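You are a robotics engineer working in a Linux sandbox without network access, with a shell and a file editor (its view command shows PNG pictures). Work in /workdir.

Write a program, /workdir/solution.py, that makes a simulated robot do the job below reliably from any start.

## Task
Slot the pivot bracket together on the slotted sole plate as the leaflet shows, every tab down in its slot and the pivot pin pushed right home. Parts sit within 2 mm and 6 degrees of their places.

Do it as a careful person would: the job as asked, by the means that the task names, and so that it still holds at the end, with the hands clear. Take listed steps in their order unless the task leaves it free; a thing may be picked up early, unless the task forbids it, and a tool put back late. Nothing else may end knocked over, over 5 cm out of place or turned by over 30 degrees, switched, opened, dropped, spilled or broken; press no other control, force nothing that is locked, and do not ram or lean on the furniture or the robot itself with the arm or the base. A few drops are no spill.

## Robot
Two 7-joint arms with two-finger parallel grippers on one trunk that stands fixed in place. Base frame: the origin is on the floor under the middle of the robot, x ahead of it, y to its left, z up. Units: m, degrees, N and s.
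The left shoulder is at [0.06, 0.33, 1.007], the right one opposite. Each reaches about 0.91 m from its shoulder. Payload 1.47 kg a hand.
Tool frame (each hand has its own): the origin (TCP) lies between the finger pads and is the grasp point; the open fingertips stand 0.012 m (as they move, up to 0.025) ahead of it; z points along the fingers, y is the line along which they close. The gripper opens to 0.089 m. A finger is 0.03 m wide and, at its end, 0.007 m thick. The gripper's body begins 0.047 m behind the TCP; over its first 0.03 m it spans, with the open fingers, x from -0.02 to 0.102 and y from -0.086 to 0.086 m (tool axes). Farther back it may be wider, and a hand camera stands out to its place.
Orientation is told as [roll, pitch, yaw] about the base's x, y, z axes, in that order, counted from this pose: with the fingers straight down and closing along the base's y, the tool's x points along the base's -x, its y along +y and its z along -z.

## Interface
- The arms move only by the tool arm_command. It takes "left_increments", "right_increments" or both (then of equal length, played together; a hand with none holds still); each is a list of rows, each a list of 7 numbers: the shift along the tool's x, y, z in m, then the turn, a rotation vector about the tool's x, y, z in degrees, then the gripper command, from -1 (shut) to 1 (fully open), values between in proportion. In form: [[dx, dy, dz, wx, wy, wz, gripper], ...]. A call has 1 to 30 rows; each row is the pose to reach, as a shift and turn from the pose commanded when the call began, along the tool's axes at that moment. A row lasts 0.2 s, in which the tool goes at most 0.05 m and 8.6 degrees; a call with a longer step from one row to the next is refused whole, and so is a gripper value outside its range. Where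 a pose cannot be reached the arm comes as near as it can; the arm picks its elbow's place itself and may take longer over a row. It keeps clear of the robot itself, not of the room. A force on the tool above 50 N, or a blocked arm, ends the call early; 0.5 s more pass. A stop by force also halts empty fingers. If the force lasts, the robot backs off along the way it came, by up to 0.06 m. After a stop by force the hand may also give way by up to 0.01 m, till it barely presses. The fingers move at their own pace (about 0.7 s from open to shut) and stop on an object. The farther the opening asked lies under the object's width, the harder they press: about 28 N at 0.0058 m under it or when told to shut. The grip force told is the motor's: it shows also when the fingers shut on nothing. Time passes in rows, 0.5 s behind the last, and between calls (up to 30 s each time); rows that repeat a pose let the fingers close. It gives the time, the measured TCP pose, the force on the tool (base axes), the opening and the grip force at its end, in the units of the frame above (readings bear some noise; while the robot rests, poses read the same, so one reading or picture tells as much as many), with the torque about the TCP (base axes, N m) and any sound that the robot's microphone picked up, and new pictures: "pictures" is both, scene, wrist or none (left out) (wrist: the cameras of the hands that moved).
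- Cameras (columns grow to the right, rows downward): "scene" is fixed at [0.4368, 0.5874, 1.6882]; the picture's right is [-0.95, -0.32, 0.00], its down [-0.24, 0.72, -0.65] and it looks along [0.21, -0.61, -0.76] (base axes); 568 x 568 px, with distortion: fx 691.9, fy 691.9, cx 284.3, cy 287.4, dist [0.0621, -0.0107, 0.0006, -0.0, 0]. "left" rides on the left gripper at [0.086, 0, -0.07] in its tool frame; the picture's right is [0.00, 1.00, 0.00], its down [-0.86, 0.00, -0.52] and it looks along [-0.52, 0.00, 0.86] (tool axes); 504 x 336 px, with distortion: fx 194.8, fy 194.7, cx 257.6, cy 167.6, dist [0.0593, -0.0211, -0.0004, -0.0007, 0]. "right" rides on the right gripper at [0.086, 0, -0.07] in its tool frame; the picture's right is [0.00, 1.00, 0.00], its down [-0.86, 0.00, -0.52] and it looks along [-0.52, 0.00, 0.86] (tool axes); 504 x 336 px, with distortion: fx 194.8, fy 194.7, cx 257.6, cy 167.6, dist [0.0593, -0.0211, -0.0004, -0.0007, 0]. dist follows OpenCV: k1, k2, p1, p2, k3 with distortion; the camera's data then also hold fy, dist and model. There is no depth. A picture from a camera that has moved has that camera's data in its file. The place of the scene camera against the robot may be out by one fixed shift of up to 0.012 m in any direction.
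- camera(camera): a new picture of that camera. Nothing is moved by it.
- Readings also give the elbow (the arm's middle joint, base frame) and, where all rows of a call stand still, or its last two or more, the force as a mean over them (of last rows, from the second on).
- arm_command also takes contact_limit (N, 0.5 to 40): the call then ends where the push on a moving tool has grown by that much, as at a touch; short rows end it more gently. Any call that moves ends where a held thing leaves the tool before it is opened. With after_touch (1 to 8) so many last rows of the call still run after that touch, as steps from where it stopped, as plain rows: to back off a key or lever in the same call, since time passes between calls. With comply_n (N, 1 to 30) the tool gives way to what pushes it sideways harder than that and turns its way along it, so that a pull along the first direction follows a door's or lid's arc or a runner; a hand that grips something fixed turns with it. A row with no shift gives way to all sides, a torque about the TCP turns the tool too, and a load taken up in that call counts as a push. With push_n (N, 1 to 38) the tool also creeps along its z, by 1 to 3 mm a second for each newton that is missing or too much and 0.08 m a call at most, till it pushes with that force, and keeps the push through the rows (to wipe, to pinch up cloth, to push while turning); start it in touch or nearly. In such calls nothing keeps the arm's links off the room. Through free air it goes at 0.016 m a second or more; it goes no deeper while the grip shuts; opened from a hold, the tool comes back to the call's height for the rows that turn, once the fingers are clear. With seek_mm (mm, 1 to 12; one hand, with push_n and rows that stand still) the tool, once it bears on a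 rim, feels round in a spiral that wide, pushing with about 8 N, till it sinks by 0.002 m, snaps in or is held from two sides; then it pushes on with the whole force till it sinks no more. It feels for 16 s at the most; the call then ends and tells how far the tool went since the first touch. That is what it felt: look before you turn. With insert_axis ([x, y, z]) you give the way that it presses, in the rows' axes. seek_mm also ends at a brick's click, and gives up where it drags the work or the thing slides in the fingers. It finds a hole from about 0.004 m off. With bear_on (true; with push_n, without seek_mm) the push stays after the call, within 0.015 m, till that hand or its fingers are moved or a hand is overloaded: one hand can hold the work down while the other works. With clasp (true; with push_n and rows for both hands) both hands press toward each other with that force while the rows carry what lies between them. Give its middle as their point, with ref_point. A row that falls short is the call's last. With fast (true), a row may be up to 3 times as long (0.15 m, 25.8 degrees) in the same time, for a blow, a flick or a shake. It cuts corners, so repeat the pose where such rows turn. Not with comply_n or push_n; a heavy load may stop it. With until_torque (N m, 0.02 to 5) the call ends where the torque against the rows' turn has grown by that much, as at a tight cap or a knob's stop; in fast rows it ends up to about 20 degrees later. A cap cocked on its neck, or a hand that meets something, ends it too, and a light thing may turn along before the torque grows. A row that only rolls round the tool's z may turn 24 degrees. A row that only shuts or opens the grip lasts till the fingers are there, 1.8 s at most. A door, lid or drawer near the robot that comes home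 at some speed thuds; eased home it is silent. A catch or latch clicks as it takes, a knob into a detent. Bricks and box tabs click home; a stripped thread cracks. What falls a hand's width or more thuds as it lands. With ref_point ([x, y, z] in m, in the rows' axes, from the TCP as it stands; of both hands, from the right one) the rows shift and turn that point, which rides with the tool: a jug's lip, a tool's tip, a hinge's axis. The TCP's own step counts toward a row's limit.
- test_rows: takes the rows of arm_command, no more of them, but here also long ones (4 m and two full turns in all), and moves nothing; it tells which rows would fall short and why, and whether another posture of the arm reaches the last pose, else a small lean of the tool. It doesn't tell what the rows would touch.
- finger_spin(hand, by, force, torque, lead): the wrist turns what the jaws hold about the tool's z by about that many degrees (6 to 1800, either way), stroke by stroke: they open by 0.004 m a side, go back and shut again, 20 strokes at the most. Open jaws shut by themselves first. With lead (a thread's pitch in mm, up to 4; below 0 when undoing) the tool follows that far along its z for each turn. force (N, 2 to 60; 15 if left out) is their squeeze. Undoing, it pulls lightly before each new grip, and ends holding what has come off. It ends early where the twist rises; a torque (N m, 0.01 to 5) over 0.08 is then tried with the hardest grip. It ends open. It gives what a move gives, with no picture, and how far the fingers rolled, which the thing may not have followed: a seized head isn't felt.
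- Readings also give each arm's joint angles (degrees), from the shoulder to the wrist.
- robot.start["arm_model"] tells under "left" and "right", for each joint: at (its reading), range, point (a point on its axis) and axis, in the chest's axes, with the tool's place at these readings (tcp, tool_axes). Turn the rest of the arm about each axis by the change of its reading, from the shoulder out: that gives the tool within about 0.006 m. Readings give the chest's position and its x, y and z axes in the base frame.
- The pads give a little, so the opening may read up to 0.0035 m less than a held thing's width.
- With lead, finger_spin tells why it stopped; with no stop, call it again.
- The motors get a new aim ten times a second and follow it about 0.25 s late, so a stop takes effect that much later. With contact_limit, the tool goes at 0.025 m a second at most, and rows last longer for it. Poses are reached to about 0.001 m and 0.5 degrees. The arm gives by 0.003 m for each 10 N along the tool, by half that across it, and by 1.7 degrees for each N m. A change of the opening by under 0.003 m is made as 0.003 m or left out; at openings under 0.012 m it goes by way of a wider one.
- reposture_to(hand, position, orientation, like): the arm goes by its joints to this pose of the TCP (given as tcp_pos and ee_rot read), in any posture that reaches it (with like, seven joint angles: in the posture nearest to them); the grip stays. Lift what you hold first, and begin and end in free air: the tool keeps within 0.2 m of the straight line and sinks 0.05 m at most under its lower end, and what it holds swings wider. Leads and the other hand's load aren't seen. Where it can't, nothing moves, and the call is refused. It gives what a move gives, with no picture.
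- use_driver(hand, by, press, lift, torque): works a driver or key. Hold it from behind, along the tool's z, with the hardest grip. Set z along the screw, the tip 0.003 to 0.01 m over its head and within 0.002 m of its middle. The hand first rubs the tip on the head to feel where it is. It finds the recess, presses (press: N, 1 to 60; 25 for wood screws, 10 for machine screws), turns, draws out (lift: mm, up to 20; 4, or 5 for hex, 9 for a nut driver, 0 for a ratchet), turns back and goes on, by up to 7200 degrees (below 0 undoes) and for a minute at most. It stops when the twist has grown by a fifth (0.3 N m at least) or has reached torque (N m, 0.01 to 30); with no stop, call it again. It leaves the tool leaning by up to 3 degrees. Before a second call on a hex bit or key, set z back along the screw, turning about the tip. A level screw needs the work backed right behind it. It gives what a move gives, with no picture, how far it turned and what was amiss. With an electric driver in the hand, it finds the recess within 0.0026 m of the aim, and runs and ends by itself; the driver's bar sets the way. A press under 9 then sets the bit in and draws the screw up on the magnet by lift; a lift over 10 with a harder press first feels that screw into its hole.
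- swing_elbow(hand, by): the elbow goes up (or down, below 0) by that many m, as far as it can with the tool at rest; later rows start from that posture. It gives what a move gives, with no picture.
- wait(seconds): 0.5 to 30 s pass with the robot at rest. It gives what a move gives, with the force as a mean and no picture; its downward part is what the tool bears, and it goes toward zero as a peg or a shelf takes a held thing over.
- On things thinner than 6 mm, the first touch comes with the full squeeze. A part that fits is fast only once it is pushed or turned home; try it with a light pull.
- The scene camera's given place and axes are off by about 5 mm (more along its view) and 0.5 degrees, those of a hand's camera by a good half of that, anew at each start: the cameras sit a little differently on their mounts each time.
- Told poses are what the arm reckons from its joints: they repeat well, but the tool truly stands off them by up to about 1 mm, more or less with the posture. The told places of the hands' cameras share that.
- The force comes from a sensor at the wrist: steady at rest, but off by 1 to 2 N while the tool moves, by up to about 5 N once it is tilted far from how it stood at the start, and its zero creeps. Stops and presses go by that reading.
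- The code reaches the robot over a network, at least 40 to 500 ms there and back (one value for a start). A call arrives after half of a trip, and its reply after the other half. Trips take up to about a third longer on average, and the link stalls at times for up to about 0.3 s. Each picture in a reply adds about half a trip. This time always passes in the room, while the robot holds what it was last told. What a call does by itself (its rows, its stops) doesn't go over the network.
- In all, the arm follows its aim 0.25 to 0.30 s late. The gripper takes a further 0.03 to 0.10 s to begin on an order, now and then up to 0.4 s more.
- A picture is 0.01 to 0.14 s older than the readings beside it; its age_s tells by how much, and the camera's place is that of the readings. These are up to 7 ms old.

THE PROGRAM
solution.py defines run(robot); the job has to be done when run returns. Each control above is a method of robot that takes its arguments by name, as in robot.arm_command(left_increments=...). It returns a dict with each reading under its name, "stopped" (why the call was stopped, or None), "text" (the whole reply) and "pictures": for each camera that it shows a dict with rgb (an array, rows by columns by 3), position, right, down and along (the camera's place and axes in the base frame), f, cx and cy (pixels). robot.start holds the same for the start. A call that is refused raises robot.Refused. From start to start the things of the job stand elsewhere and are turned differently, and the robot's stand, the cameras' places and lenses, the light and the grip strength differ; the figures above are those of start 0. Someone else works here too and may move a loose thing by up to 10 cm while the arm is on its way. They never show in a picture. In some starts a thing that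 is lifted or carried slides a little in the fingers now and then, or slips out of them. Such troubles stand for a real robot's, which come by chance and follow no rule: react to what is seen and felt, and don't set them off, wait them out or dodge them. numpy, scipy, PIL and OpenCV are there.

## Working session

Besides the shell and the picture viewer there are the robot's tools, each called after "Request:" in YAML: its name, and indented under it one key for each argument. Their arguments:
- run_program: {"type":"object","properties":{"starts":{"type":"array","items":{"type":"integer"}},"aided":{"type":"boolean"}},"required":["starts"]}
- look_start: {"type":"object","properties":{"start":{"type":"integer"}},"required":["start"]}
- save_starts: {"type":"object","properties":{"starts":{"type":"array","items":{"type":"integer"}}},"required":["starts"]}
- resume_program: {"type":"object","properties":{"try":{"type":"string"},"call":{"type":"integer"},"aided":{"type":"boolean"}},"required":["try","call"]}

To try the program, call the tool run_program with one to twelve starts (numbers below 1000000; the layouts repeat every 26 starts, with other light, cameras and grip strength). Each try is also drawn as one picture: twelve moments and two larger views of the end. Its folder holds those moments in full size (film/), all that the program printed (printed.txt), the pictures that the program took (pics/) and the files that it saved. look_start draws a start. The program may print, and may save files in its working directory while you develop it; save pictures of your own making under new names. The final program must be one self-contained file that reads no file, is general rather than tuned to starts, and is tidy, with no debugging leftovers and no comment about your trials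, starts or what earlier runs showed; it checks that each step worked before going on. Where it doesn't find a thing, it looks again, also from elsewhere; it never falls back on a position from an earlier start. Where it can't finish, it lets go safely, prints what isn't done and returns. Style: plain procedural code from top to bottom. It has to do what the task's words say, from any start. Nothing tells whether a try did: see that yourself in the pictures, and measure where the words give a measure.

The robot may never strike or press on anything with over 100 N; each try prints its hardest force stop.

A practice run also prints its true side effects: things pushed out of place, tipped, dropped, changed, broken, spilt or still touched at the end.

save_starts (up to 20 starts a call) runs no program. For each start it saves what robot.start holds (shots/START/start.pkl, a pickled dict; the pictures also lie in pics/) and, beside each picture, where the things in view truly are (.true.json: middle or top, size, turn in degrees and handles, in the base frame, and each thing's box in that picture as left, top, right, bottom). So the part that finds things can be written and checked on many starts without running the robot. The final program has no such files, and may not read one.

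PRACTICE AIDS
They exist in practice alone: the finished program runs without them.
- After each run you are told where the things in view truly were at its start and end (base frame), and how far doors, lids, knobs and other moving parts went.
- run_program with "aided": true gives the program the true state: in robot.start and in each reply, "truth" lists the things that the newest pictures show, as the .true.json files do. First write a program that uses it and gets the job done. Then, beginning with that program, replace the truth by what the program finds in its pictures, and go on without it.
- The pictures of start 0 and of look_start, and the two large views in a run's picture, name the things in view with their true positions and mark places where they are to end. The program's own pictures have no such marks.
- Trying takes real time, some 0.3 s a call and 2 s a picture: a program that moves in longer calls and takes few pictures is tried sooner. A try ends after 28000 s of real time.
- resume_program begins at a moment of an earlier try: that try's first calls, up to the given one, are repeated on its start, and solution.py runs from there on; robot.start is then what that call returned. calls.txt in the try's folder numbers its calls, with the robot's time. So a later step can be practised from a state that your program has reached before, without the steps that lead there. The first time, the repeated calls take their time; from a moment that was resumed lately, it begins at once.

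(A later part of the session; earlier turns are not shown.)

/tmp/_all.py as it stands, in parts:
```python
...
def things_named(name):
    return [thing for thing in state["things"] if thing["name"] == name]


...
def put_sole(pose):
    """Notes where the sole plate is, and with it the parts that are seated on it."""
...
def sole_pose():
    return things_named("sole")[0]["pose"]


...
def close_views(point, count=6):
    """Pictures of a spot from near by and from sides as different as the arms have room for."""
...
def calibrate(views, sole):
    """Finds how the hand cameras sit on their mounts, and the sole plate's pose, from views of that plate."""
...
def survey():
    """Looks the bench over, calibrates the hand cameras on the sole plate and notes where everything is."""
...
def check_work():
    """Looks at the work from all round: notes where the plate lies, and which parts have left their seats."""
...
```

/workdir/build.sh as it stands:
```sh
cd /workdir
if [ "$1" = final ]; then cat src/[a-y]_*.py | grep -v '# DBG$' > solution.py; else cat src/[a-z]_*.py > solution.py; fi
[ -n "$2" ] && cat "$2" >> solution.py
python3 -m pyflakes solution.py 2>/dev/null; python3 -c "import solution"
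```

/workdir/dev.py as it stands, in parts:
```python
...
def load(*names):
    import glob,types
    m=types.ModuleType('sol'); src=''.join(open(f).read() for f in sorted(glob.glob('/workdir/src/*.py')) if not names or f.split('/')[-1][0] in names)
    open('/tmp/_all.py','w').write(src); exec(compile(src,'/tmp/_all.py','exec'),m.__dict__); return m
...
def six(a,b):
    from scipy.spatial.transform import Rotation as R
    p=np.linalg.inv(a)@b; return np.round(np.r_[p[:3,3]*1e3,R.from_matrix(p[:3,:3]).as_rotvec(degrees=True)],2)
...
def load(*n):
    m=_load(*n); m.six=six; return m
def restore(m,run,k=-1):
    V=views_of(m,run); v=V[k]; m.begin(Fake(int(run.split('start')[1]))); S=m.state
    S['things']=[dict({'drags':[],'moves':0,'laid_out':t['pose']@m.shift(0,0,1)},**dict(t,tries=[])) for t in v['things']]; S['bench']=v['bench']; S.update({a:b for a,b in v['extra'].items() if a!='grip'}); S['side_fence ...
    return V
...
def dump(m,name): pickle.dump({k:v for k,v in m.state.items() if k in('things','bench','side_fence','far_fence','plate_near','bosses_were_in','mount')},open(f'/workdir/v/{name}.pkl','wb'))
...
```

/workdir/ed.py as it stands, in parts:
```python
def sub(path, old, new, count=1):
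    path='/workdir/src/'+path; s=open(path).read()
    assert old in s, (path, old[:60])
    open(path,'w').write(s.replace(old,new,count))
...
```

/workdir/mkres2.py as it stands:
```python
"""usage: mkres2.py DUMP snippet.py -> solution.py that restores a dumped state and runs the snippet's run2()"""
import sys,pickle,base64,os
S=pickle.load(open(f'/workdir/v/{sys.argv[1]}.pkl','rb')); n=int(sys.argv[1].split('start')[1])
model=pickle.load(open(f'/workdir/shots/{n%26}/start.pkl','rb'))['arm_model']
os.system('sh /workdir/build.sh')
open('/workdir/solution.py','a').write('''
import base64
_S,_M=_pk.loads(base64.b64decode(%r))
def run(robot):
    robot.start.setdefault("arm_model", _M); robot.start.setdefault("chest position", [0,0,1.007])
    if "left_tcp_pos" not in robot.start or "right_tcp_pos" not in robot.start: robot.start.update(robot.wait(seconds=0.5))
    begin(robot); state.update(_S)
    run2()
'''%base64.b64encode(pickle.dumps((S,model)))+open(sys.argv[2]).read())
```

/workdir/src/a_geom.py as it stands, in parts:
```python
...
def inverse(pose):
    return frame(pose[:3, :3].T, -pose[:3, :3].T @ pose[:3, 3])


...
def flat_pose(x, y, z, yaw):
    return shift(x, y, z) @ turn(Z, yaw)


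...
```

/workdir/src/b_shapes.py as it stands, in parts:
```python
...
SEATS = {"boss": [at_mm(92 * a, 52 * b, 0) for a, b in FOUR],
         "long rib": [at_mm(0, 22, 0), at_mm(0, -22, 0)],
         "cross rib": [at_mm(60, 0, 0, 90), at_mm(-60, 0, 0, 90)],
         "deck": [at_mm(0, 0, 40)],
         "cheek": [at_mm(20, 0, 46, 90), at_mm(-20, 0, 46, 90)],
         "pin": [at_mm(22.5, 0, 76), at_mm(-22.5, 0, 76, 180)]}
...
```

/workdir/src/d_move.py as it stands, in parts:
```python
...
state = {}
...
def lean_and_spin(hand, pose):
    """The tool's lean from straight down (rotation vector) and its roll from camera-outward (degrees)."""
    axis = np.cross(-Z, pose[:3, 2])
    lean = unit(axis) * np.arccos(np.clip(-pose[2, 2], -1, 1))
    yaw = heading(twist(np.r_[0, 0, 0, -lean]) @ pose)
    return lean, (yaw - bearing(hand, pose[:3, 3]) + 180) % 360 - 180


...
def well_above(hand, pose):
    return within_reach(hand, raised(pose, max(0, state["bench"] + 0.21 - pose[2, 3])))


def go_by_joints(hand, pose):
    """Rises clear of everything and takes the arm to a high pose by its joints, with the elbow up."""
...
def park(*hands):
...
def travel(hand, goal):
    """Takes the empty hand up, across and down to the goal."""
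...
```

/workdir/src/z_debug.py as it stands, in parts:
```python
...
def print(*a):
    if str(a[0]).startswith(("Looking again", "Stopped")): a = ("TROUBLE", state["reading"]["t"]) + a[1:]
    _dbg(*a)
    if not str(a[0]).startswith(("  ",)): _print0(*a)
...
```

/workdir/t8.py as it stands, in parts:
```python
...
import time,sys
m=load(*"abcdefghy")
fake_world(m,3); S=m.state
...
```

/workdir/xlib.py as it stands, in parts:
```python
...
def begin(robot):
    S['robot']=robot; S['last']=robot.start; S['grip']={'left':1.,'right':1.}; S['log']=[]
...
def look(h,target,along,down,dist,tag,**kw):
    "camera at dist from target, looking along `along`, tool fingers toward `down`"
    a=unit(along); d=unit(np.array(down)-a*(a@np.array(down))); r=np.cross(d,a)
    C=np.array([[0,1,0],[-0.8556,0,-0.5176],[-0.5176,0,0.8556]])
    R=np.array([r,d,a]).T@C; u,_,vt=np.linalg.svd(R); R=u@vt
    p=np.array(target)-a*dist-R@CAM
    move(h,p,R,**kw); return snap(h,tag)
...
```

```bash
cd /workdir && cat dev.py; cat cont.py; cat snip.py | head -30; cat ed.py
```

```text
import numpy as np, cv2, json, pickle
def loadpic(png):
    d=json.load(open(png[:-4]+'.json'))
    for k in ('position','right','down','along','dist'): d[k]=np.array(d[k],float)
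    d['rgb']=cv2.imread(png)[:,:,::-1].copy()
    return d
def KR(p):
    K=np.array([[p['f'],0,p['cx']],[0,p.get('fy',p['f']),p['cy']],[0,0,1]])
    R=np.array([p['right'],p['down'],p['along']],float)
    u,_,vt=np.linalg.svd(R)
    return K,u@vt
def proj(p,P):
    K,R=KR(p); P=np.asarray(P,float); sh=P.shape[:-1]
    Q=(P.reshape(-1,3)-p['position'])@R.T
    x,y=Q[:,0]/Q[:,2],Q[:,1]/Q[:,2]; k1,k2,p1,p2,k3=p['dist']; r2=x*x+y*y
    g=1+k1*r2+k2*r2*r2+k3*r2**3
    xd=x*g+2*p1*x*y+p2*(r2+2*x*x); yd=y*g+p1*(r2+2*y*y)+2*p2*x*y
    return np.stack([K[0,0]*xd+K[0,2],K[1,1]*yd+K[1,2]],-1).reshape(sh+(2,))
def rays(p,uv):
    K,R=KR(p)
    n=cv2.undistortPointsIter(np.asarray(uv,float).reshape(-1,1,2),K,p['dist'],None,None,(3,50,1e-10)).reshape(-1,2)
    d=np.c_[n,np.ones(len(n))]@R
    return d/np.linalg.norm(d,axis=1)[:,None]
def onz(p,uv,z):
    d=rays(p,uv); return p['position']+d*((z-p['position'][2])/d[:,2])[:,None]
def rect(p,o,ex,ey,w,h,res):
    u,v=np.meshgrid((np.arange(int(w/res))+.5)*res-w/2,(np.arange(int(h/res))+.5)*res-h/2)
    P=np.asarray(o)+u[...,None]*np.asarray(ex)+v[...,None]*np.asarray(ey)
    m=proj(p,P).astype(np.float32)
    return cv2.remap(p['rgb'],m[...,0],m[...,1],cv2.INTER_CUBIC)
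def save(n,im): cv2.imwrite(n,np.ascontiguousarray(im[:,:,::-1]) if im.ndim==3 else im)
def load(*names):
    import glob,types
    m=types.ModuleType('sol'); src=''.join(open(f).read() for f in sorted(glob.glob('/workdir/src/*.py')) if not names or f.split('/')[-1][0] in names)
    open('/tmp/_all.py','w').write(src); exec(compile(src,'/tmp/_all.py','exec'),m.__dict__); return m
def overlay(m,view,things,k=3,mask=False,others=()):
    im=view['rgb'].astype(np.uint8).copy()
    if mask: im[~view['free']]=im[~view['free']]//2+np.array([0,0,100],np.uint8)
    im=cv2.resize(im,None,fx=k,fy=k,interpolation=cv2.INTER_CUBIC)
    for i,(shape,pose) in enumerate(things):
        P,T=m.visible_edges(view,shape,pose,[t for j,t in enumerate(things) if j!=i]+list(others))
        if len(P):
            for u,v in m.project(view,m.carry(pose,P))[0]: cv2.circle(im,(int(((u+.5)*k-.5)*16),int(((v+.5)*k-.5)*16)),16,(0,255,0),-1,cv2.LINE_AA,4)
    return im
np.set_printoptions(precision=2,suppress=True,linewidth=170)
def views_of(m,run):
    out=[]
    with open(f'/workdir/runs/{run}/views.pkl','rb') as f:
        while True:
            try: d=pickle.load(f)
            except EOFError: break
            d['rgb']=d['rgb'].astype(np.float32); d['tone']=16*np.sqrt(d['rgb']+12); d['free']=np.ones(d['rgb'].shape[:2],bool); m.mask_lumps(d,d['tool'],m.gripper_lumps(d['gap'])[:7]); out.append(d)
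    return out
class Fake:
    def __init__(s,n): s.start=pickle.load(open(f'/workdir/shots/{n%26}/start.pkl','rb'))
def truth(n): return json.load(open(f'/workdir/shots/{n%26}/pics/000_scene.true.json'))['things']

def fake_world(m,n):
    """state from the truth of layout n"""
    m.begin(Fake(n)); T=truth(n); S=m.state
    g=lambda nm:[t for t in T if t['name']==nm]
    t=g('slotted sole plate')[0]; m.add_thing('sole',m.flat_pose(*t['centre'][:2],0.746,t['yaw']))
    d=g('narrow deck plate')[0]; o=d['centre'][1]+0.29
    for name,pose in (('rib rack',m.flat_pose(.685,.195+o,.74,-90)),('deck',m.flat_pose(.67,-.29+o,.762,-90)),('cheek rack',m.flat_pose(.765,-.29+o,.74,-90)),('pin',m.flat_pose(.584,-.312+o,.764,-90))):
        m.add_thing(name,pose)
        for p,pl in m.WITH_IT[name]: m.add_thing(p,pose@pl)
    for t in g('threaded weld boss'): m.add_thing('boss',m.flat_pose(*t['centre'][:2],0.745,0))
    S['far_fence']=max(.82,*(t['pose'][0,3]+.03 for t in S['things'])); S['side_fence']=-.29+o-.23
    return o
CENTRE={'boss':(0,0,5),'long rib':(0,0,20),'cross rib':(0,0,17.5),'deck':(0,0,3),'cheek':(0,0,3),'pin':(-20.75,0,0),'sole':(0,0,-3)}
def true_near(v,name,p):
    c=[t for t in v['truth'] or [] if name in t['name'] and 'stop' not in t['name']]
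    return min(c,key=lambda t:np.linalg.norm(np.array(t['centre'])-p)) if c else None
def held_errors(m,V):
    for k,v in enumerate(V):
        for h,(n,q) in v['held'].items():
            if h!=v['hand']: continue
            P=v['tool']@q; c=m.carry(P,np.array(CENTRE[n])*1e-3); t=true_near(v,n,c)
            S=[x for x in v['things'] if x['name']=='sole'][0]['pose']; cs=m.carry(S,np.array(CENTRE['sole'])*1e-3); ts=true_near(v,'sole',cs)
            if t: print(k,round(v['t']),n,h,'true-est',(np.array(t['centre'])-c)@P[:3,:3]*1e3,'tilt',t.get('tilt'),'| sole',(np.array(ts['centre'])-cs)*1e3 if ts else None)
def six(a,b):
    from scipy.spatial.transform import Rotation as R
    p=np.linalg.inv(a)@b; return np.round(np.r_[p[:3,3]*1e3,R.from_matrix(p[:3,:3]).as_rotvec(degrees=True)],2)
_load=load
def load(*n):
    m=_load(*n); m.six=six; return m
def restore(m,run,k=-1):
    V=views_of(m,run); v=V[k]; m.begin(Fake(int(run.split('start')[1]))); S=m.state
    S['things']=[dict({'drags':[],'moves':0,'laid_out':t['pose']@m.shift(0,0,1)},**dict(t,tries=[])) for t in v['things']]; S['bench']=v['bench']; S.update({a:b for a,b in v['extra'].items() if a!='grip'}); S['side_fence']=min([t['pose'][1,3]-.23 for t in S['things'] if t['name']=='cheek rack']+[0])
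    return V
def pic_views(m,run):
    """views of a final-build run, from its pics"""
    import glob
    out=[]
    for p in sorted(glob.glob(f'/workdir/runs/{run}/pics/*.png'),key=lambda p:int(p.split('/')[-1].split('_')[0])):
        n,h=p.split('/')[-1][:-4].split('_')
        if int(n)==0: continue
        v=m.make_view(loadpic(p)); tool=v['pose']@m.inverse(m.MOUNT)
        v.update(hand=h,tool=tool,call=int(n)); m.mask_lumps(v,tool,m.gripper_lumps(.089)[:7]); out.append(v)
    return out
def rebuild(m,run,sole,seated):
    """state of a final-build run from its pics; sole=(x,y,yaw); seated = {name: [seat indices]}"""
    m.begin(Fake(int(run.split('start')[1]))); S=m.state; V=pic_views(m,run)
    P=m.search(m.SHAPES['sole'],V[:8],.746,m.BENCH_AREA,180,1)[0]
    P=m.calibrate(V[:16],P)
    for v in V: v['pose']=v['tool']@S['mount'][v['hand']]
    S['bench']=P[2,3]-.006; m.add_thing('sole',P)
    for name in ("rib rack", "deck", "cheek rack", "pin"):
        pose=m.levelled(m.find_level(name,V[:16]),S['bench']+m.STANDS[name]); m.add_thing(name,pose)
        for o,pl in m.WITH_IT[name]: m.add_thing(o,pose@pl)
    for k in range(4): m.add_thing('boss',P)
    S['side_fence']=m.things_named('cheek rack')[0]['pose'][1,3]-.23
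    for n,ks in seated.items():
        for t,k in zip(m.things_named(n),ks): t['seat']=m.SEATS[n][k]
    m.put_sole(m.flat_pose(sole[0],sole[1],P[2,3],sole[2])); S.update(plate_near=True,bosses_were_in=True)
    return V
def dump(m,name): pickle.dump({k:v for k,v in m.state.items() if k in('things','bench','side_fence','far_fence','plate_near','bosses_were_in','mount')},open(f'/workdir/v/{name}.pkl','wb'))
def undump(m,name): m.begin(Fake(0)); m.state.update(pickle.load(open(f'/workdir/v/{name}.pkl','rb'))); [t.setdefault('drags',[]) for t in m.state['things']]
def run2():
    c = things_named("cheek")[1]; c["moves"] = 0
    def yaw(p): return round(np.arctan2(p[1, 2], p[0, 2]) / DEG)
    for k in range(3):
        a, P = middle_of(c), c["pose"]
        spun = lambda d: [shift(a) @ turn(Z, d * n) @ shift(-a) @ P for n in range(3)]
        way = drag_way(c) if k == 0 else way_along(c, spun(12 if k == 1 else -12), WIDE_PRESSES)
        if not way: _print0("no way"); continue
        way.setdefault("manner", 1)
        drag(way); find_again(c)
        _print0(way["manner"], "asked", np.round(carry(way["goal"], MIDDLES["cheek"]) - a, 3), yaw(way["goal"]) - yaw(P), "got", np.round(middle_of(c) - a, 3), yaw(c["pose"]) - yaw(P))
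    c["drags"] = []
    build(); park(*HANDS); _print0(still_to_do())

# ---- forced drops (development only)
_rng = np.random.default_rng()
DROPS = {}
_carry0 = carry_to
def carry_to(hand, goal, lift):
    part = state["held"][hand][0]; name = part["name"]
    if not DROPS.get(name) or part["astray"]:
        return _carry0(hand, goal, lift)
    DROPS[name] -= 1
    start = raised(tool_pose(hand), lift); legs = carrying_legs(hand, start, goal)
    n = len(legs[0]) + len(legs[-1]); k = int(_rng.integers(n // 6, n - 2))
    move(hand, [start, legs[0][0]], step=0.01)
    leg = legs[0]
    if k >= len(leg):
        move(hand, leg[2:-1:2] + leg[-1:], step=0.018); k -= len(leg); leg = legs[-1]; move(hand, leg[:1], step=0.01)
    k = max(0, min(k, len(leg) - 3))
    move(hand, leg[2:k:2] + leg[k:k + 1], step=0.018)
    part["pose"] = held_pose(hand); del state["held"][hand]
    state["opening"][hand] = min(FULL_OPENING, finger_gap(hand) + 0.045)
    follow(hand, leg[k + 1:k + 4] + [leg[min(k + 3, len(leg) - 1)]] * 2)
    _dbg("   DROP", name, np.round(part["pose"][:3, 3], 3), state["reading"].get("heard"))
    raise RuntimeError("forced drop of " + name)
_begin1 = begin
def begin(robot):
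    _begin1(robot); DROPS.clear()
    DROPS[str(_rng.choice(["long rib", "cross rib"]))] = 1
    DROPS[str(_rng.choice(["deck", "cheek", "pin"]))] = 1
def sub(path, old, new, count=1):
    path='/workdir/src/'+path; s=open(path).read()
    assert old in s, (path, old[:60])
    open(path,'w').write(s.replace(old,new,count))
def cut(path, start, end, new):
    path='/workdir/src/'+path; s=open(path).read(); a=s.index(start); b=s.index(end,a+1) if end else len(s)
    open(path,'w').write(s[:a]+new+s[b:])
```

```bash
cd /workdir && cat > s_survey.py <<'E'

def run(robot):
    begin(robot); survey(); look("left")
E
sh build.sh dev s_survey.py; grep camera runs/068_start367/calls.txt | awk '{printf "%s@%s ", $1, $2}'; echo; ls runs/*/views.pkl | wc -l; ls runs/*/views.pkl | tail -40 | cut -d/ -f2 | tr '\n' ' '
```

```text
4@10.3 6@13.4 8@16.2 10@19.1 14@24.1 16@26.9 18@29.8 20@32.5 22@38.8 24@42.9 26@46.8 28@50.7 32@60.7 34@64.7 36@68.6 38@72.5 42@99.9 70@138.7 106@199.5 108@202.0 110@205.8 114@215.2 116@219.4 118@225.4 122@239.8 132@253.8 144@266.5 148@276.2 158@290.2 173@308.8 176@315.4 179@322.2 181@326.8 182@327.2 195@341.3 199@351.6 208@365.4 221@377.9 225@386.7 235@400.3 248@412.9 252@422.2 262@441.2 278@457.1 282@467.3 292@486.0 308@502.8 313@514.7 323@532.1 352@560.1 356@570.6 366@590.6 399@622.6 403@632.0 413@652.6 428@668.5 432@678.2 442@696.7 479@733.1 484@742.7 494@760.7 532@800.3 536@809.1 540@814.7 544@821.8 547@826.7 551@834.7 553@837.6 557@847.1 567@863.9 616@912.9 620@921.1 624@926.6 628@933.6 630@937.5 634@946.1 636@948.8 
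80
032_start22 034_start10 035_start16 035_start17 035_start20 035_start25 035_start28 035_start45 036_start105 036_start108 036_start111 036_start114 037_start117 038_start125 039_start116 040_start116 041_start132 041_start136 041_start142 041_start145 041_start151 044_start143 047_start143 048_start143 049_start202 049_start206 049_start207 049_start209 050_start210 052_start219 054_start203 055_start203 056_start315 056_start316 059_start242 059_start244 061_start330 063_start342 065_start354 066_start354 
```

Request:
run_program:
  starts: [367]

```text
start 367: the program ran to its end; ended at 93 s after 41 calls; force stops 0; side effects: none; picture: runs/069_start367/film.png
truly, at the start (base frame, m): slotted sole plate middle [0.717, -0.051, 0.743], turned -91.0 degrees; long rib middle [0.71, 0.195, 0.771], turned -90.0 degrees; sloped cross rib middle [0.61, 0.195, 0.769], turned -90.0 degrees; round-topped cheek plate middle [0.765, -0.247, 0.799], turned -90.0 degrees; long rib middle [0.76, 0.195, 0.771], turned -90.0 degrees; sloped cross rib middle [0.66, 0.195, 0.769], turned -90.0 degrees; round-topped cheek plate middle [0.765, -0.333, 0.799], turned -90.0 degrees; narrow deck plate middle [0.67, -0.29, 0.765], turned -90.0 degrees; threaded weld boss middle [0.571, -0.2, 0.75], turned 84.0 degrees; threaded weld boss middle [0.821, 0.052, 0.75], turned -135.0 degrees; threaded weld boss middle [0.569, 0.056, 0.75], turned 58.0 degrees; threaded weld boss middle [0.576, -0.032, 0.75], turned 118.0 degrees; pivot pin middle [0.584, -0.29, 0.764], turned 0.0 degrees; blue stop pin middle [0.587, 0.404, 0.768], turned -90.0 degrees; blue stop pin middle [0.643, 0.404, 0.768], turned -90.0 degrees; blue stop pin middle [0.587, 0.46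, 0.768], turned -90.0 degrees
truly, at the end (base frame, m): slotted sole plate middle [0.717, -0.051, 0.743], turned -91.0 degrees; long rib middle [0.71, 0.195, 0.771], turned -90.0 degrees; sloped cross rib middle [0.61, 0.195, 0.769], turned -90.0 degrees; round-topped cheek plate middle [0.765, -0.247, 0.799], turned -90.0 degrees; long rib middle [0.76, 0.195, 0.771], turned -90.0 degrees; sloped cross rib middle [0.66, 0.195, 0.769], turned -90.0 degrees; round-topped cheek plate middle [0.765, -0.333, 0.799], turned -90.0 degrees; narrow deck plate middle [0.67, -0.29, 0.765], turned -90.0 degrees; threaded weld boss middle [0.571, -0.2, 0.75], turned 84.0 degrees; threaded weld boss middle [0.821, 0.052, 0.75], turned -135.0 degrees; threaded weld boss middle [0.569, 0.056, 0.75], turned 58.0 degrees; threaded weld boss middle [0.576, -0.032, 0.75], turned 118.0 degrees; pivot pin middle [0.584, -0.29, 0.764], turned 0.0 degrees; bracket leaflet middle [0.961, -0.081, 0.873], turned -89.0 degrees
```

```bash
cd /workdir && export OMP_NUM_THREADS=1 && cat > q.py <<'E'
from dev import *
m=load(*'abcdefghy'); V=restore(m,'069_start367'); S=m.state
S['mount']={h:m.inverse(v['tool'])@v['pose'] for h in ('left',) for v in V[-1:]}
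P=m.calibrate(V[:16],m.sole_pose())
print(six(P,m.sole_pose()))
for n in m.NEEDED:
    for t,s in zip(m.things_named(n),m.SEATS[n]): t['seat']=s
m.put_sole(m.flat_pose(.641,-.023,m.sole_pose()[2,3],-91)); S.update(plate_near=True,bosses_were_in=True)
print([np.round(t['pose'][:3,3],3).tolist() for t in m.things_named('boss')+m.things_named('pin')])
dump(m,'068_start367')
E
python3 q.py; cat > cont.py <<'E'
def run2():
    check_work()
    close_views(np.array([0.69, -0.116, 0.755]), 8)
E
python3 mkres2.py 068_start367 cont.py; tail -2 runs/068_start367/calls.txt
```

```text
[0.04 0.02 0.   0.   0.   0.02]
[[0.691, -0.116, 0.746], [0.695, 0.068, 0.746], [0.591, 0.07, 0.746], [0.587, -0.114, 0.746], [0.641, -0.045, 0.822]]
637 951.2 s arm_command
638 953.5 s reposture_to
```

Request:
resume_program:
  try: "068_start367"
  call: 638
  aided: true

```text
start 367: the program crashed; ended at 966 s after 8 calls; force stops 0; side effects: none; picture: runs/070_start367/film.png
truly, at the start (base frame, m): slotted sole plate middle [0.717, -0.051, 0.743], turned -91.0 degrees; long rib middle [0.71, 0.195, 0.771], turned -90.0 degrees; sloped cross rib middle [0.61, 0.195, 0.769], turned -90.0 degrees; round-topped cheek plate middle [0.765, -0.247, 0.799], turned -90.0 degrees; long rib middle [0.76, 0.195, 0.771], turned -90.0 degrees; sloped cross rib middle [0.66, 0.195, 0.769], turned -90.0 degrees; round-topped cheek plate middle [0.765, -0.333, 0.799], turned -90.0 degrees; narrow deck plate middle [0.67, -0.29, 0.765], turned -90.0 degrees; threaded weld boss middle [0.571, -0.2, 0.75], turned 84.0 degrees; threaded weld boss middle [0.821, 0.052, 0.75], turned -135.0 degrees; threaded weld boss middle [0.569, 0.056, 0.75], turned 58.0 degrees; threaded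 weld boss middle [0.576, -0.032, 0.75], turned 118.0 degrees; pivot pin middle [0.584, -0.29, 0.764], turned 0.0 degrees; blue stop pin middle [0.587, 0.404, 0.768], turned -90.0 degrees; blue stop pin middle [0.643, 0.404, 0.768], turned -90.0 degrees; blue stop pin middle [0.587, 0.46, 0.768], turned -90.0 degrees
truly, at the end (base frame, m): slotted sole plate middle [0.641, -0.023, 0.743], turned -91.0 degrees; long rib middle [0.619, -0.022, 0.766], turned -91.0 degrees; sloped cross rib middle [0.64, -0.083, 0.764], turned -1.0 degrees; round-topped cheek plate middle [0.642, -0.002, 0.795], turned 179.0 degrees; long rib middle [0.664, -0.023, 0.766], turned -91.0 degrees; sloped cross rib middle [0.642, 0.037, 0.763], turned -1.0 degrees; round-topped cheek plate middle [0.64, -0.042, 0.795], turned -1.0 degrees; narrow deck plate middle [0.641, -0.022, 0.789], turned -91.0 degrees; threaded weld boss middle [0.69, -0.116, 0.754], turned 89.0 degrees; threaded weld boss middle [0.695, 0.068, 0.751], turned -92.0 degrees; threaded weld boss middle [0.591, 0.07, 0.751], turned 58.0 degrees; threaded weld boss middle [0.587, -0.114, 0.751], turned 132.0 degrees; pivot pin middle [0.641, -0.023, 0.821], turned -2.0 degrees; blue stop pin middle [0.587, 0.404, 0.768], turned -90.0 degrees; blue stop pin middle [0.643, 0.404, 0.768], turned -90.0 degrees; short frame tube middle [0.76, 0.401, 0.752], turned 0.0 degrees
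Traceback (most recent call last):
  File "solution.py", line 2457, in run
    run2()
    ~~~~^^
  File "solution.py", line 2459, in run2
    check_work()
    ~~~~~~~~~~^^
  File "solution.py", line 1282, in check_work
    views = close_views(sole["pose"][:3, 3] + 0.01 * Z)
  File "solution.py", line 1082, in close_views
    travel(option["hand"], option["tool"])
    ~~~~~~^^^^^^^^^^^^^^^^^^^^^^^^^^^^^^^^
  File "solution.py", line 908, in travel
    go_by_joints(hand, well_above(hand, goal))
    ~~~~~~~~~~~~^^^^^^^^^^^^^^^^^^^^^^^^^^^^^^
  File "solution.py", line 879, in go_by_joints
    state["reading"] = state["robot"].reposture_to(hand=hand, position=pose[:3, 3].tolist(), orientation=angles.tolist(),
                       ~~~~~~~~~~~~~~~~~~~~~~~~~~~^^^^^^^^^^^^^^^^^^^^^^^^^^^^^^^^^^^^^^^^^^^^^^^^^^^^^^^^^^^^^^^^^^^^^^^
Refused: it found no way there; nothing moved
```

```bash
cd /workdir && cut -c1-190 runs/070_start367/log.txt; cat src/d_move.py
```

```text
       958.5 l n16 [0.59  0.008 0.871] e[-1.  -0.7  1.1] a0.3 F[-0.7, 0.6, 1.2] T[-0.08, -0.06, -0.02] w88.9 q7 7 el0.26 s0.470 q6 27 pred 26 0.25  
      look #0 left
       960.2 l n3 [0.589 0.007 0.95 ] e[-0.7  0.7 -0.2] a0.2 F[-0.9, 0.7, 1.1] T[-0.09, -0.09, -0.03] w88.9 q7 4 el0.28 s0.489 q6 38 pred 38 0.26  
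   by joints left 962.7 [  1.   9.  12. 121.  70.  40. -72.] [-0.01   0.001  0.003] [-0.27  0.36  0.34  0.05 -0.15  0.03] None
       964.0 l n3 [0.591 0.107 0.877] e[-0.1  0.6  0.3] a0.1 F[-0.8, 0.6, 1.0] T[0.0, -0.04, 0.02] w88.9 q7 -84 el0.32 s0.392 q6 36 pred 17 0.31  
      look #1 left
       965.8 l n3 [0.591 0.108 0.95 ] e[-0.2 -0.9  0. ] a0.2 F[-0.9, 0.5, 0.7] T[-0.01, -0.05, 0.03] w88.9 q7 -71 el0.32 s0.400 q6 40 pred 25 0.32  

# ---------------------------------------------------------------- the robot

HANDS = ("left", "right")
HOMES = {"left": (0.44, 0.36), "right": (0.44, -0.3)}
DOWN = frame(np.diag([1.0, -1, -1]))
FULL_OPENING = 0.089
LONGEST_REACH = 0.642
ELBOW_ROOM = 0.125    # between the middle of the elbow and the wall beside the kit
# How far a part may hang down in the fingers once it has slid; so much room is kept between it and the work.
SLIDES = {"boss": 0.012, "long rib": 0.025, "cross rib": 0.02, "deck": 0.018, "cheek": 0.02, "pin": 0.014}
PLAIN_POSTURE = (0, -18, 0, 131, 0, 67, 0)
MOUNT = frame(np.array([Y, -unit([0.8556, 0, 0.5176]), unit([-0.5176, 0, 0.8556])]).T, (0.086, 0, -0.07))
state = {}


def begin(robot):
    state.clear()
    state.update(robot=robot, reading=robot.start, things=[], held={}, grip={}, arm={},
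                 bench=0.74, side_fence=-0.47, far_fence=0.82, plate_near=False, bosses_were_in=False, work_in_doubt=False,
                 mount={hand: MOUNT for hand in HANDS}, opening={hand: FULL_OPENING for hand in HANDS})
    for hand in HANDS:
        model = robot.start["arm_model"][hand]
        joints = np.array(model["point"]) + robot.start["chest position"]
        to_tcp = np.array(model["tcp"]) - model["point"][4]
        length = to_tcp @ unit(model["axis"][6])
        forearm = joints[4] - joints[3]
        state["arm"][hand] = dict(shoulder=joints[0], upper=np.linalg.norm(joints[3] - joints[0]), fore=np.linalg.norm(forearm),
                                  kink=np.arccos(abs(unit(forearm) @ unit(model["axis"][4]))),
                                  wrist_offset=np.sqrt(to_tcp @ to_tcp - length ** 2), tool_length=abs(length))


def tool_pose(hand):
    told = Rotation.from_euler("xyz", state["reading"][hand + "_ee_rot"], degrees=True).as_matrix()
    return frame(told @ np.diag([-1.0, 1, -1]), state["reading"][hand + "_tcp_pos"])


def finger_gap(hand):
    return state["reading"][hand + "_gripper_width"]


def held_pose(hand):
    return tool_pose(hand) @ state["held"][hand][1]


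def has_lost_hold(hand):
    return finger_gap(hand) < state["grip"][hand] - 0.003


def to_wrist(hand, pose):
    """The line from the shoulder to the wrist that this tool pose needs."""
    arm, ahead = state["arm"][hand], pose[:3, 2]
    way = pose[:3, 3] - arm["tool_length"] * ahead - arm["shoulder"]
    return way - arm["wrist_offset"] * unit(way - (way @ ahead) * ahead)


def stretch(hand, pose):
    return np.linalg.norm(to_wrist(hand, pose))


def wrist_and_elbow(hand, pose):
    """With the elbow up: how far the wrist is from straight, where it would flip over (degrees), and the elbow's place."""
    arm, way = state["arm"][hand], to_wrist(hand, pose)
    distance, along = np.linalg.norm(way), unit(way)
    up = unit(Z - along[2] * along)
    dip = np.arccos(min(1, (distance ** 2 + arm["fore"] ** 2 - arm["upper"] ** 2) / (2 * distance * arm["fore"])))
    down = np.arcsin(-pose[:3, 2] @ (np.cos(dip + arm["kink"]) * up + np.sin(dip + arm["kink"]) * along))
    aside = np.arcsin(np.linalg.det([pose[:3, 2], along, up]))
    return (down + 0.4 * abs(aside)) / DEG, arm["shoulder"] + way - arm["fore"] * (np.cos(dip) * along - np.sin(dip) * up)


def arm_at(hand, angles):
    """The tool's pose, the places of the joints and their axes at these joint angles."""
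    model, link = state["robot"].start["arm_model"][hand], shift(state["robot"].start["chest position"])
    places, axes = [], []
    for angle, zero, point, axis in zip(angles, model["at"], np.array(model["point"]), model["axis"]):
        places.append(carry(link, point))
        axes.append(link[:3, :3] @ axis)
        link = link @ shift(point) @ turn(axis, angle - zero) @ shift(-point)
    return link @ frame(np.transpose(model["tool_axes"]), model["tcp"]), np.array(places), np.array(axes)


def postures(hand, angles, poses, elbow_up=False):
    """Joint angles and elbow places along these tool poses, when the joints move as little as they can."""
    track, elbows = [], []
    for pose in poses:
        for share in (0.5, 1, 1):
            tool, places, axes = arm_at(hand, angles)
            rows = [np.cross(axes, tool[:3, 3] - places).T, axes.T]
            errors = [pose[:3, 3] - tool[:3, 3], untwist(pose @ inverse(tool))[3:]]
            if elbow_up:
                rows.append(0.3 * np.cross(axes, places[3] - places).T * (np.arange(7) < 3))
                errors.append(0.3 * (wrist_and_elbow(hand, pose)[1] - places[3]))
            rows = np.vstack(rows)
            angles = angles + share * np.linalg.solve(rows.T @ rows + 1e-4 * np.eye(7), rows.T @ np.concatenate(errors)) / DEG
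        track.append(angles)
        elbows.append(places[3])
    return np.array(track), np.array(elbows)


def bearing(hand, point):
    way = np.asarray(point) - state["arm"][hand]["shoulder"]
    return np.arctan2(way[1], way[0]) / DEG


def lean_and_spin(hand, pose):
    """The tool's lean from straight down (rotation vector) and its roll from camera-outward (degrees)."""
    axis = np.cross(-Z, pose[:3, 2])
    lean = unit(axis) * np.arccos(np.clip(-pose[2, 2], -1, 1))
    yaw = heading(twist(np.r_[0, 0, 0, -lean]) @ pose)
    return lean, (yaw - bearing(hand, pose[:3, 3]) + 180) % 360 - 180


def tool_at(hand, point, spin=0, lean=(0, 0, 0)):
    return twist(np.r_[point, lean]) @ turn(Z, bearing(hand, point) + spin) @ DOWN


def outward(hand, point, out, aside=0):
    """The lean that points the fingers away from the shoulder and to its left, by so many degrees."""
    return carry(turn(Z, bearing(hand, point)), [aside * DEG, -out * DEG, 0])


def arm_cost(hand, tools):
    """How awkward these tool poses are for the arm; infinite where it cannot take one of them safely."""
    spare = LONGEST_REACH - max(stretch(hand, tool) for tool in tools)
    spin = abs(lean_and_spin(hand, tools[0])[1]) if spare > 0 else np.inf
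    if spin > 165:
        return np.inf
    bends, elbows = zip(*(wrist_and_elbow(hand, tool) for tool in tools))
    wrist = state["arm"][hand]["shoulder"] + to_wrist(hand, tools[0])
    crowded = min(np.linalg.norm(point[:2] - HOMES[other_hand(hand)]) for point in (wrist, tools[0][:3, 3])) < 0.25
    cramped = stretch(hand, tools[0]) < 0.3 or min(elbow[1] for elbow in elbows) < state["side_fence"] + ELBOW_ROOM
    if crowded or cramped or min(bends) < 14:
        return np.inf
    return (spin / 130) ** 4 + (spin / 200) ** 2 + 2 * max(0, 1 - spare / 0.04) ** 2 + max(0, 2 - min(bends) / 15) ** 2


def within_reach(hand, pose):
    """The pose, leant outward about the TCP as far as the arm needs to get there."""
    for out in range(50):
        leant = twist(np.r_[pose[:3, 3], outward(hand, pose[:3, 3], out)]) @ frame(pose[:3, :3])
        if stretch(hand, leant) <= LONGEST_REACH:
            break
    return leant


def send(paths, **options):
    """One call: takes each hand through its poses. Returns why it stopped early, or None."""
    for hand, poses in paths.items():
        origin = inverse(tool_pose(hand))
        grip = float(np.clip(2 * state["opening"][hand] / FULL_OPENING - 1, -1, 1))
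        options[hand + "_increments"] = [[*(untwist(origin @ pose) / [1, 1, 1, DEG, DEG, DEG]).tolist(), grip]
                                         for pose in poses]
    state["reading"] = state["robot"].arm_command(**options)
    state["work_in_doubt"] |= "thud" in str(state["reading"].get("heard"))
    if any(has_lost_hold(hand) for hand in state["held"]):
        raise RuntimeError("a part slipped out of the fingers")
    return state["reading"]["stopped"]


def rows_through(hand, corners, step=0.035):
    """Poses that lead from the tool's place through the corners in straight lines, one for each row."""
    poses, last = [], tool_pose(hand)
    for corner in corners:
        distance, angle = apart(last, corner)
        count = int(max(distance / step, angle / 7)) + 1
        poses += [between(last, corner, (k + 1) / count) for k in range(count)]
        last = corner
    return poses


def rows_off_wall(hand, poses, limit):
    """How many of these poses the arm passes before its elbow comes nearer to the wall than the limit."""
    near = postures(hand, state["reading"][hand + "_joint angles"], poses)[1][:, 1] < limit
    return near.argmax() if near.any() else len(poses)


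def follow(hand, corners, step=0.035, **options):
    """Goes through the poses in straight lines. Returns why it stopped early, or None."""
    poses = rows_through(hand, corners, step)
    limit = min(state["side_fence"] + ELBOW_ROOM - 0.017, state["reading"][hand + "_elbow"][1] - 0.005)
    while poses:
        count = rows_off_wall(hand, poses[:30], limit)
        if not count:
            state["reading"] = state["robot"].swing_elbow(hand=hand, by=0.12)
            print("   elbow swung", state["reading"]["t"], state["reading"][hand + "_elbow"], state["reading"]["stopped"])  # DBG
            count = rows_off_wall(hand, poses[:30], limit)
        if not count:
            return "the elbow would meet the wall"
        distance, angle = apart(tool_pose(hand), poses[0])
        stopped = "fell behind" if distance > 0.049 or angle > 8.5 else send({hand: poses[:count]}, **options)
        if stopped:
            return stopped
        poses = poses[count:]
    return None


def set_fingers(openings):
    state["opening"].update(openings)
    return send({hand: [tool_pose(hand)] * 2 for hand in openings})


def look(hand):
    """A picture of the hand's camera, placed by the tool's pose and the camera's mount."""
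    view = make_view(state["robot"].camera(camera=hand)["pictures"][hand])
    tool = tool_pose(hand)
    view.update(hand=hand, tool=tool, pose=tool @ state["mount"][hand])
    mask_lumps(view, tool, gripper_lumps(finger_gap(hand))[:7])
    return view


# ---------------------------------------------------------------- keeping clear

def hand_points(width):
    """Points all over the hand's surface, in the tool frame."""
    key = "hand %d" % round(width / MM)
    if key not in state:
        points = []
        for lump in gripper_lumps(width):
            for a, b, c in lump[ConvexHull(lump).simplices]:
                count = int(max(np.linalg.norm([b - a, c - a, c - b], axis=1)) / 0.004) + 1
                u, v = np.array([(i, j) for i in range(count + 1) for j in range(count + 1 - i)]).T / count
                points.append(a + u[:, None] * (b - a) + v[:, None] * (c - a))
        points = np.vstack(points)
        spacing = np.where(points[:, 2:] > -0.02, 0.003, np.where(points[:, 2:] > -0.13, 0.006, 0.02))
        state[key] = points[np.unique(np.c_[np.round(points / spacing), spacing], axis=0, return_index=True)[1]]
    return state[key]


def others_than(*left_out):
    """(shape, pose) of the things that are known to stand on the bench."""
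    return [(SHAPES[thing["name"]], thing["pose"]) for thing in state["things"]
            if thing["known"] and not any(thing is other for other in left_out)]


def distances(points, things, far):
    """How far each point is from the nearest of the things, up to `far`."""
    least = np.full(len(points), far)
    low = np.flatnonzero(points[:, 2] < max([pose[2, 3] for _, pose in things], default=0) + 0.06 + far)
    for shape, pose in things:
        near = low[np.abs(points[low, :2] - pose[:2, 3]).max(1) < 0.135 + far]
        for body in shape if len(near) else ():
            local = carry(inverse(pose @ body["place"]), points[near]) / MM
            boxed = np.clip(local, body["low"], body["high"])
            cells = np.round((boxed[:, :2] - body["corner"]) / CELL).astype(int)
            beside = body["distance"][cells[:, 1], cells[:, 0]]
            least[near] = np.minimum(least[near], np.hypot(np.linalg.norm(local - boxed, axis=1), beside) * MM)
    return least


def clearance(points, things, far=0.03):
    """The least distance from the points to the things and the bench, up to `far`."""
    return min(points[:, 2].min() - state["bench"], distances(points, things, far).min())


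def fence_room(points):
    """Room to the wall beside the kit and to the leaflet, which leans back behind the farthest thing."""
    ahead = state["far_fence"] + 0.55 * (points[:, 2] - state["bench"]) - points[:, 0]
    return min(ahead.min(), points[:, 1].min() - state["side_fence"])


def way_up(tool):
    """The steepest direction in the plane of the pads: the way the hand comes to a part and leaves it."""
    return unit(Z - tool[2, 1] * tool[:3, 1])


def backed_off(tool, distance):
    return shift(distance * way_up(tool)) @ tool


def moving_points(hand):
    points = hand_points(max(finger_gap(hand), state["opening"][hand]))
    if hand in state["held"]:
        part, in_hand = state["held"][hand]
        points = np.vstack([points, carry(in_hand, outline(part["name"]))])
    return points


def swing(hand, start, goal, height):
    """Poses from above the start to above the goal, no lower than the height, never past the wrist's stop."""
    (lean_a, spin_a), (lean_b, spin_b) = lean_and_spin(hand, start), lean_and_spin(hand, goal)
    a, b = (np.r_[pose[:2, 3], max(pose[2, 3], height)] for pose in (start, goal))
    degrees = np.hypot(abs(spin_b - spin_a) + abs(bearing(hand, a) - bearing(hand, b)), np.linalg.norm(lean_b - lean_a) / DEG)
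    count = int(max(np.linalg.norm(b - a) / 0.03, degrees / 6.5)) + 1
    return [within_reach(hand, tool_at(hand, a + (b - a) * share, spin_a + (spin_b - spin_a) * share,
                                       lean_a + (lean_b - lean_a) * share)) for share in np.linspace(0, 1, count + 1)]


def crossing(hand, goal):
    """The swing from the tool's place to the goal at the lowest height that clears everything."""
    start, things, points = tool_pose(hand), others_than(), moving_points(hand)
    for height in min(start[2, 3], goal[2, 3]) + np.arange(0, 0.25, 0.015):
        across = swing(hand, start, goal, height)
        if all(clearance(carry(pose, points), things) > 0.014 for pose in across):
            break
    return across


def move(hand, corners, step=0.035):
    stopped = follow(hand, corners, step)
    distance, angle = apart(tool_pose(hand), corners[-1])
    if stopped or distance > 0.012 or angle > 5:
        raise RuntimeError("a move was cut short (%s)" % (stopped or "out of reach").split(";")[0])


def home_pose(hand):
    return tool_at(hand, (*HOMES[hand], state["bench"] + 0.25))


def well_above(hand, pose):
    return within_reach(hand, raised(pose, max(0, state["bench"] + 0.21 - pose[2, 3])))


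def go_by_joints(hand, pose):
    """Rises clear of everything and takes the arm to a high pose by its joints, with the elbow up."""
    if tool_pose(hand)[2, 3] < state["bench"] + 0.2:
        move(hand, [well_above(hand, tool_pose(hand))])
    like = postures(hand, PLAIN_POSTURE, [home_pose(hand)] * 2 + swing(hand, home_pose(hand), pose, 0), elbow_up=True)[0][-1]
    angles = Rotation.from_matrix(pose[:3, :3] @ np.diag([-1.0, 1, -1])).as_euler("xyz", degrees=True)
    state["reading"] = state["robot"].reposture_to(hand=hand, position=pose[:3, 3].tolist(), orientation=angles.tolist(),
                                                   like=like.tolist())


def park(*hands):
    for hand in hands:
        if apart(tool_pose(hand), home_pose(hand))[0] > 0.02:
            try:
                go_by_joints(hand, home_pose(hand))
            except (RuntimeError, state["robot"].Refused):
                tool = tool_pose(hand)
                if tool[2, 3] > state["bench"] + 0.18:    # draw away from the other arm before the wrist turns
                    follow(hand, [shift((home_pose(hand) - tool)[:3, 3] / 2) @ tool])
                move(hand, crossing(hand, home_pose(hand)))


def keeps_posture(hand, poses):
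    """Whether the arm would pass these poses with its elbow up, clear of the wall and of its joints' stops."""
    track, elbows = postures(hand, state["reading"][hand + "_joint angles"], poses)
    low, high = np.transpose(state["robot"].start["arm_model"][hand]["range"])
    strays = np.linalg.norm(elbows - [wrist_and_elbow(hand, pose)[1] for pose in poses], axis=1)
    off_wall = elbows[:, 1].min() > state["side_fence"] + ELBOW_ROOM
    return strays.max() < 0.08 and off_wall and np.all((track > low) & (track < high))


def travel(hand, goal):
    """Takes the empty hand up, across and down to the goal."""
    across = crossing(hand, goal)
    if not keeps_posture(hand, rows_through(hand, across + [goal])):
        go_by_joints(hand, well_above(hand, goal))
        print("   by joints", hand, state["reading"]["t"], np.round(state["reading"][hand + "_joint angles"]), np.round(state["reading"][hand + "_elbow"] - wrist_and_elbow(hand, tool_pose(hand))[1], 3), six(tool_pose(hand), well_above(hand, goal)), state["reading"]["stopped"])  # DBG
        across = []
    move(hand, across + [goal])
    if apart(tool_pose(hand), goal)[0] > 0.002:
        move(hand, [goal])


def level_legs(first, last, yaw, share, aside):
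    """Poses of a part at height zero, along two straight legs that meet so far along and aside of the direct way."""
    tip = untwist(turn(Z, -yaw) @ frame(last[:3, :3] @ first[:3, :3].T))
    a, b = first[:3, 3] * [1, 1, 0], last[:3, 3] * [1, 1, 0]
    via = a + share * (b - a) + aside * unit(np.cross(Z, b - a))
    legs = []
    for begin, end, since, until in ((a, via, 0, share), (via, b, share, 1)):
        degrees = (until - since) * np.hypot(yaw, np.linalg.norm(tip) / DEG)
        count = int(max(np.linalg.norm(end - begin) / 0.008, degrees / 3)) + 2
        legs.append([shift(point) @ turn(Z, yaw * done) @ twist(tip * done) @ frame(first[:3, :3])
                     for point, done in zip(np.linspace(begin, end, count), np.linspace(since, until, count))])
    return legs


def clears_if_slid(points, slide, things):
    lowered = np.c_[points[:, :2], np.maximum(points[:, 2] - slide, state["bench"] + 0.002)]
    return distances(lowered, things, 0.004).min() > 0.002


def can_pass(hand, tool):
    """Whether the arm gets through this pose without its wrist flipping over or its elbow nearing the wall."""
    if stretch(hand, tool) > LONGEST_REACH + 0.003:
        return False
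    bend, elbow = wrist_and_elbow(hand, tool)
    return bend > 4 and elbow[1] > state["side_fence"] + ELBOW_ROOM - 0.005


def carrying_legs(hand, start, goal):
    """Two level stretches of tool poses that take the held part from over the start to over the goal.

    The way is kept low, short, off the bosses and back from the bench's edge, in case the part is lost on it.
    """
    part, in_hand = state["held"][hand]
    things, points, body = others_than(), moving_points(hand), outline(part["name"])
    work = others_than(*(thing for thing in state["things"] if thing["seat"] is None and thing["name"] not in ("sole", "boss")))
    bosses = np.array([pose[:2, 3] for shape, pose in work if shape is SHAPES["boss"]] + [(0, 0)])
    margin, shyness = (0.004, 4) if part["name"] == "boss" else (0.006, 0.5)
    first, last = start @ in_hand, goal @ in_hand
    yaw = np.diff([bearing(hand, tool[:3, 3]) + lean_and_spin(hand, tool)[1] for tool in (start, goal)])[0]
    lowest, queue = min(first[2, 3], last[2, 3]), []
    for share, aside in itertools.product((0.15, 0.4, 0.6, 0.85), (0, 0.025, -0.025, 0.05, -0.05, 0.08, -0.08, 0.12, -0.12)):
        legs, risks = level_legs(first, last, yaw, share, aside), []
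        for leg in legs:
            gaps = np.array([np.linalg.norm(carry(pose, body[::5])[:, None, :2] - bosses, axis=2).min() for pose in leg])
            brink = np.maximum(0, 0.64 - np.array([pose[0, 3] for pose in leg])) / 0.05
            risks.append(0.015 + apart(leg[0], leg[-1])[0] * np.mean(1 + shyness * (gaps < 0.024) + brink))
        queue.append((0.025 * sum(risks), len(queue), legs, risks, np.zeros(2), 0))
    heapq.heapify(queue)
    while queue:
        cost, index, legs, risks, rises, cleared = heapq.heappop(queue)
        tools = [[raised(pose, lowest + rise) @ inverse(in_hand) for pose in leg] for leg, rise in zip(legs, rises)]
        while cleared < 2 and all(can_pass(hand, tool)
                                  and clears_if_slid(carry(tool @ in_hand, body), SLIDES[part["name"]], work)
                                  and clears_if_slid(carry(tool @ in_hand, body), SLIDES["boss"], things)
                                  and clearance(carry(tool, points), things, 0.012) > margin
                                  for offset in (0, 2, 1, 3) for tool in tools[cleared][::1 - 2 * cleared][offset::4]):
            cleared += 1
        if cleared == 2:
            return tools
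        rises[cleared] += 0.006
        if rises[cleared] < abs(last[2, 3] - first[2, 3]) + 0.12:
            heapq.heappush(queue, (cost + 0.006 * risks[cleared], index, legs, risks, rises, cleared))
    return [swing(hand, start, goal, max(start[2, 3], goal[2, 3]) + 0.08)]


def carry_to(hand, goal, lift):
    """Lifts the held part by so much and brings the tool to the goal."""
    corners = [within_reach(hand, raised(tool_pose(hand), lift))]
    legs = carrying_legs(hand, corners[0], goal)
    print("   carry heights", [round((l[0][2, 3] - corners[0][2, 3]) / MM) for l in legs], "goal %.0f" % ((goal - corners[0])[2, 3] / MM), "via", np.round(legs[0][-1][:2, 3], 3))  # DBG
    for leg in legs:
        move(hand, corners + leg[:1], step=0.01)
        move(hand, leg[2:-1:2] + leg[-1:], step=0.018)
        corners = []
    if apart(tool_pose(hand), goal)[0] > 0.002:
        move(hand, [goal], step=0.012)


def other_hand(hand):
    return HANDS[hand == "left"]
```

```bash
cd /workdir && export OMP_NUM_THREADS=1 && cat > q.py <<'E'
from ed import *
sub('d_move.py','''        go_by_joints(hand, well_above(hand, goal))
        print(''','''        try:
            go_by_joints(hand, well_above(hand, goal))
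        except state["robot"].Refused:
            print("   refused", hand, np.round(goal[:3, 3], 3), lean_and_spin(hand, goal))  # DBG
            park(hand)
            go_by_joints(hand, well_above(hand, goal))
        print(''')
sub('e_find.py','''        travel(option["hand"], option["tool"])
        views.append(look(option["hand"]))
    return views''','''        try:
            travel(option["hand"], option["tool"])
            views.append(look(option["hand"]))
        except state["robot"].Refused:
            continue
    if len(views) < min(3, len(chosen)):
        raise RuntimeError("the arms found no way to look from near by")
    return views''')
E
python3 q.py; python3 mkres2.py 068_start367 cont.py
```

```text
(no output)
```

Request:
resume_program:
  try: "068_start367"
  call: 638
  aided: true

```text
start 367: the program ran to its end; ended at 1025 s after 38 calls; force stops 0; side effects: none; picture: runs/071_start367/film.png
truly, at the start (base frame, m): slotted sole plate middle [0.717, -0.051, 0.743], turned -91.0 degrees; long rib middle [0.71, 0.195, 0.771], turned -90.0 degrees; sloped cross rib middle [0.61, 0.195, 0.769], turned -90.0 degrees; round-topped cheek plate middle [0.765, -0.247, 0.799], turned -90.0 degrees; long rib middle [0.76, 0.195, 0.771], turned -90.0 degrees; sloped cross rib middle [0.66, 0.195, 0.769], turned -90.0 degrees; round-topped cheek plate middle [0.765, -0.333, 0.799], turned -90.0 degrees; narrow deck plate middle [0.67, -0.29, 0.765], turned -90.0 degrees; threaded weld boss middle [0.571, -0.2, 0.75], turned 84.0 degrees; threaded weld boss middle [0.821, 0.052, 0.75], turned -135.0 degrees; threaded weld boss middle [0.569, 0.056, 0.75], turned 58.0 degrees; threaded weld boss middle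 [0.576, -0.032, 0.75], turned 118.0 degrees; pivot pin middle [0.584, -0.29, 0.764], turned 0.0 degrees; blue stop pin middle [0.587, 0.404, 0.768], turned -90.0 degrees; blue stop pin middle [0.643, 0.404, 0.768], turned -90.0 degrees; blue stop pin middle [0.587, 0.46, 0.768], turned -90.0 degrees
truly, at the end (base frame, m): slotted sole plate middle [0.641, -0.023, 0.743], turned -91.0 degrees; long rib middle [0.619, -0.022, 0.766], turned -91.0 degrees; sloped cross rib middle [0.64, -0.083, 0.764], turned -1.0 degrees; round-topped cheek plate middle [0.642, -0.002, 0.795], turned 179.0 degrees; long rib middle [0.664, -0.023, 0.766], turned -91.0 degrees; round-topped cheek plate middle [0.64, -0.042, 0.795], turned -1.0 degrees; narrow deck plate middle [0.641, -0.022, 0.789], turned -91.0 degrees; threaded weld boss middle [0.69, -0.116, 0.754], turned 89.0 degrees; threaded weld boss middle [0.695, 0.068, 0.751], turned -92.0 degrees; threaded weld boss middle [0.591, 0.07, 0.751], turned 58.0 degrees; threaded weld boss middle [0.587, -0.114, 0.751], turned 132.0 degrees; pivot pin middle [0.641, -0.023, 0.821], turned -2.0 degrees; blue stop pin middle [0.587, 0.404, 0.768], turned -90.0 degrees; blue stop pin middle [0.643, 0.404, 0.768], turned -90.0 degrees; bracket leaflet middle [0.961, -0.081, 0.873], turned -89.0 degrees; blue stop pin middle [0.643, 0.46, 0.768], turned -90.0 degrees
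```

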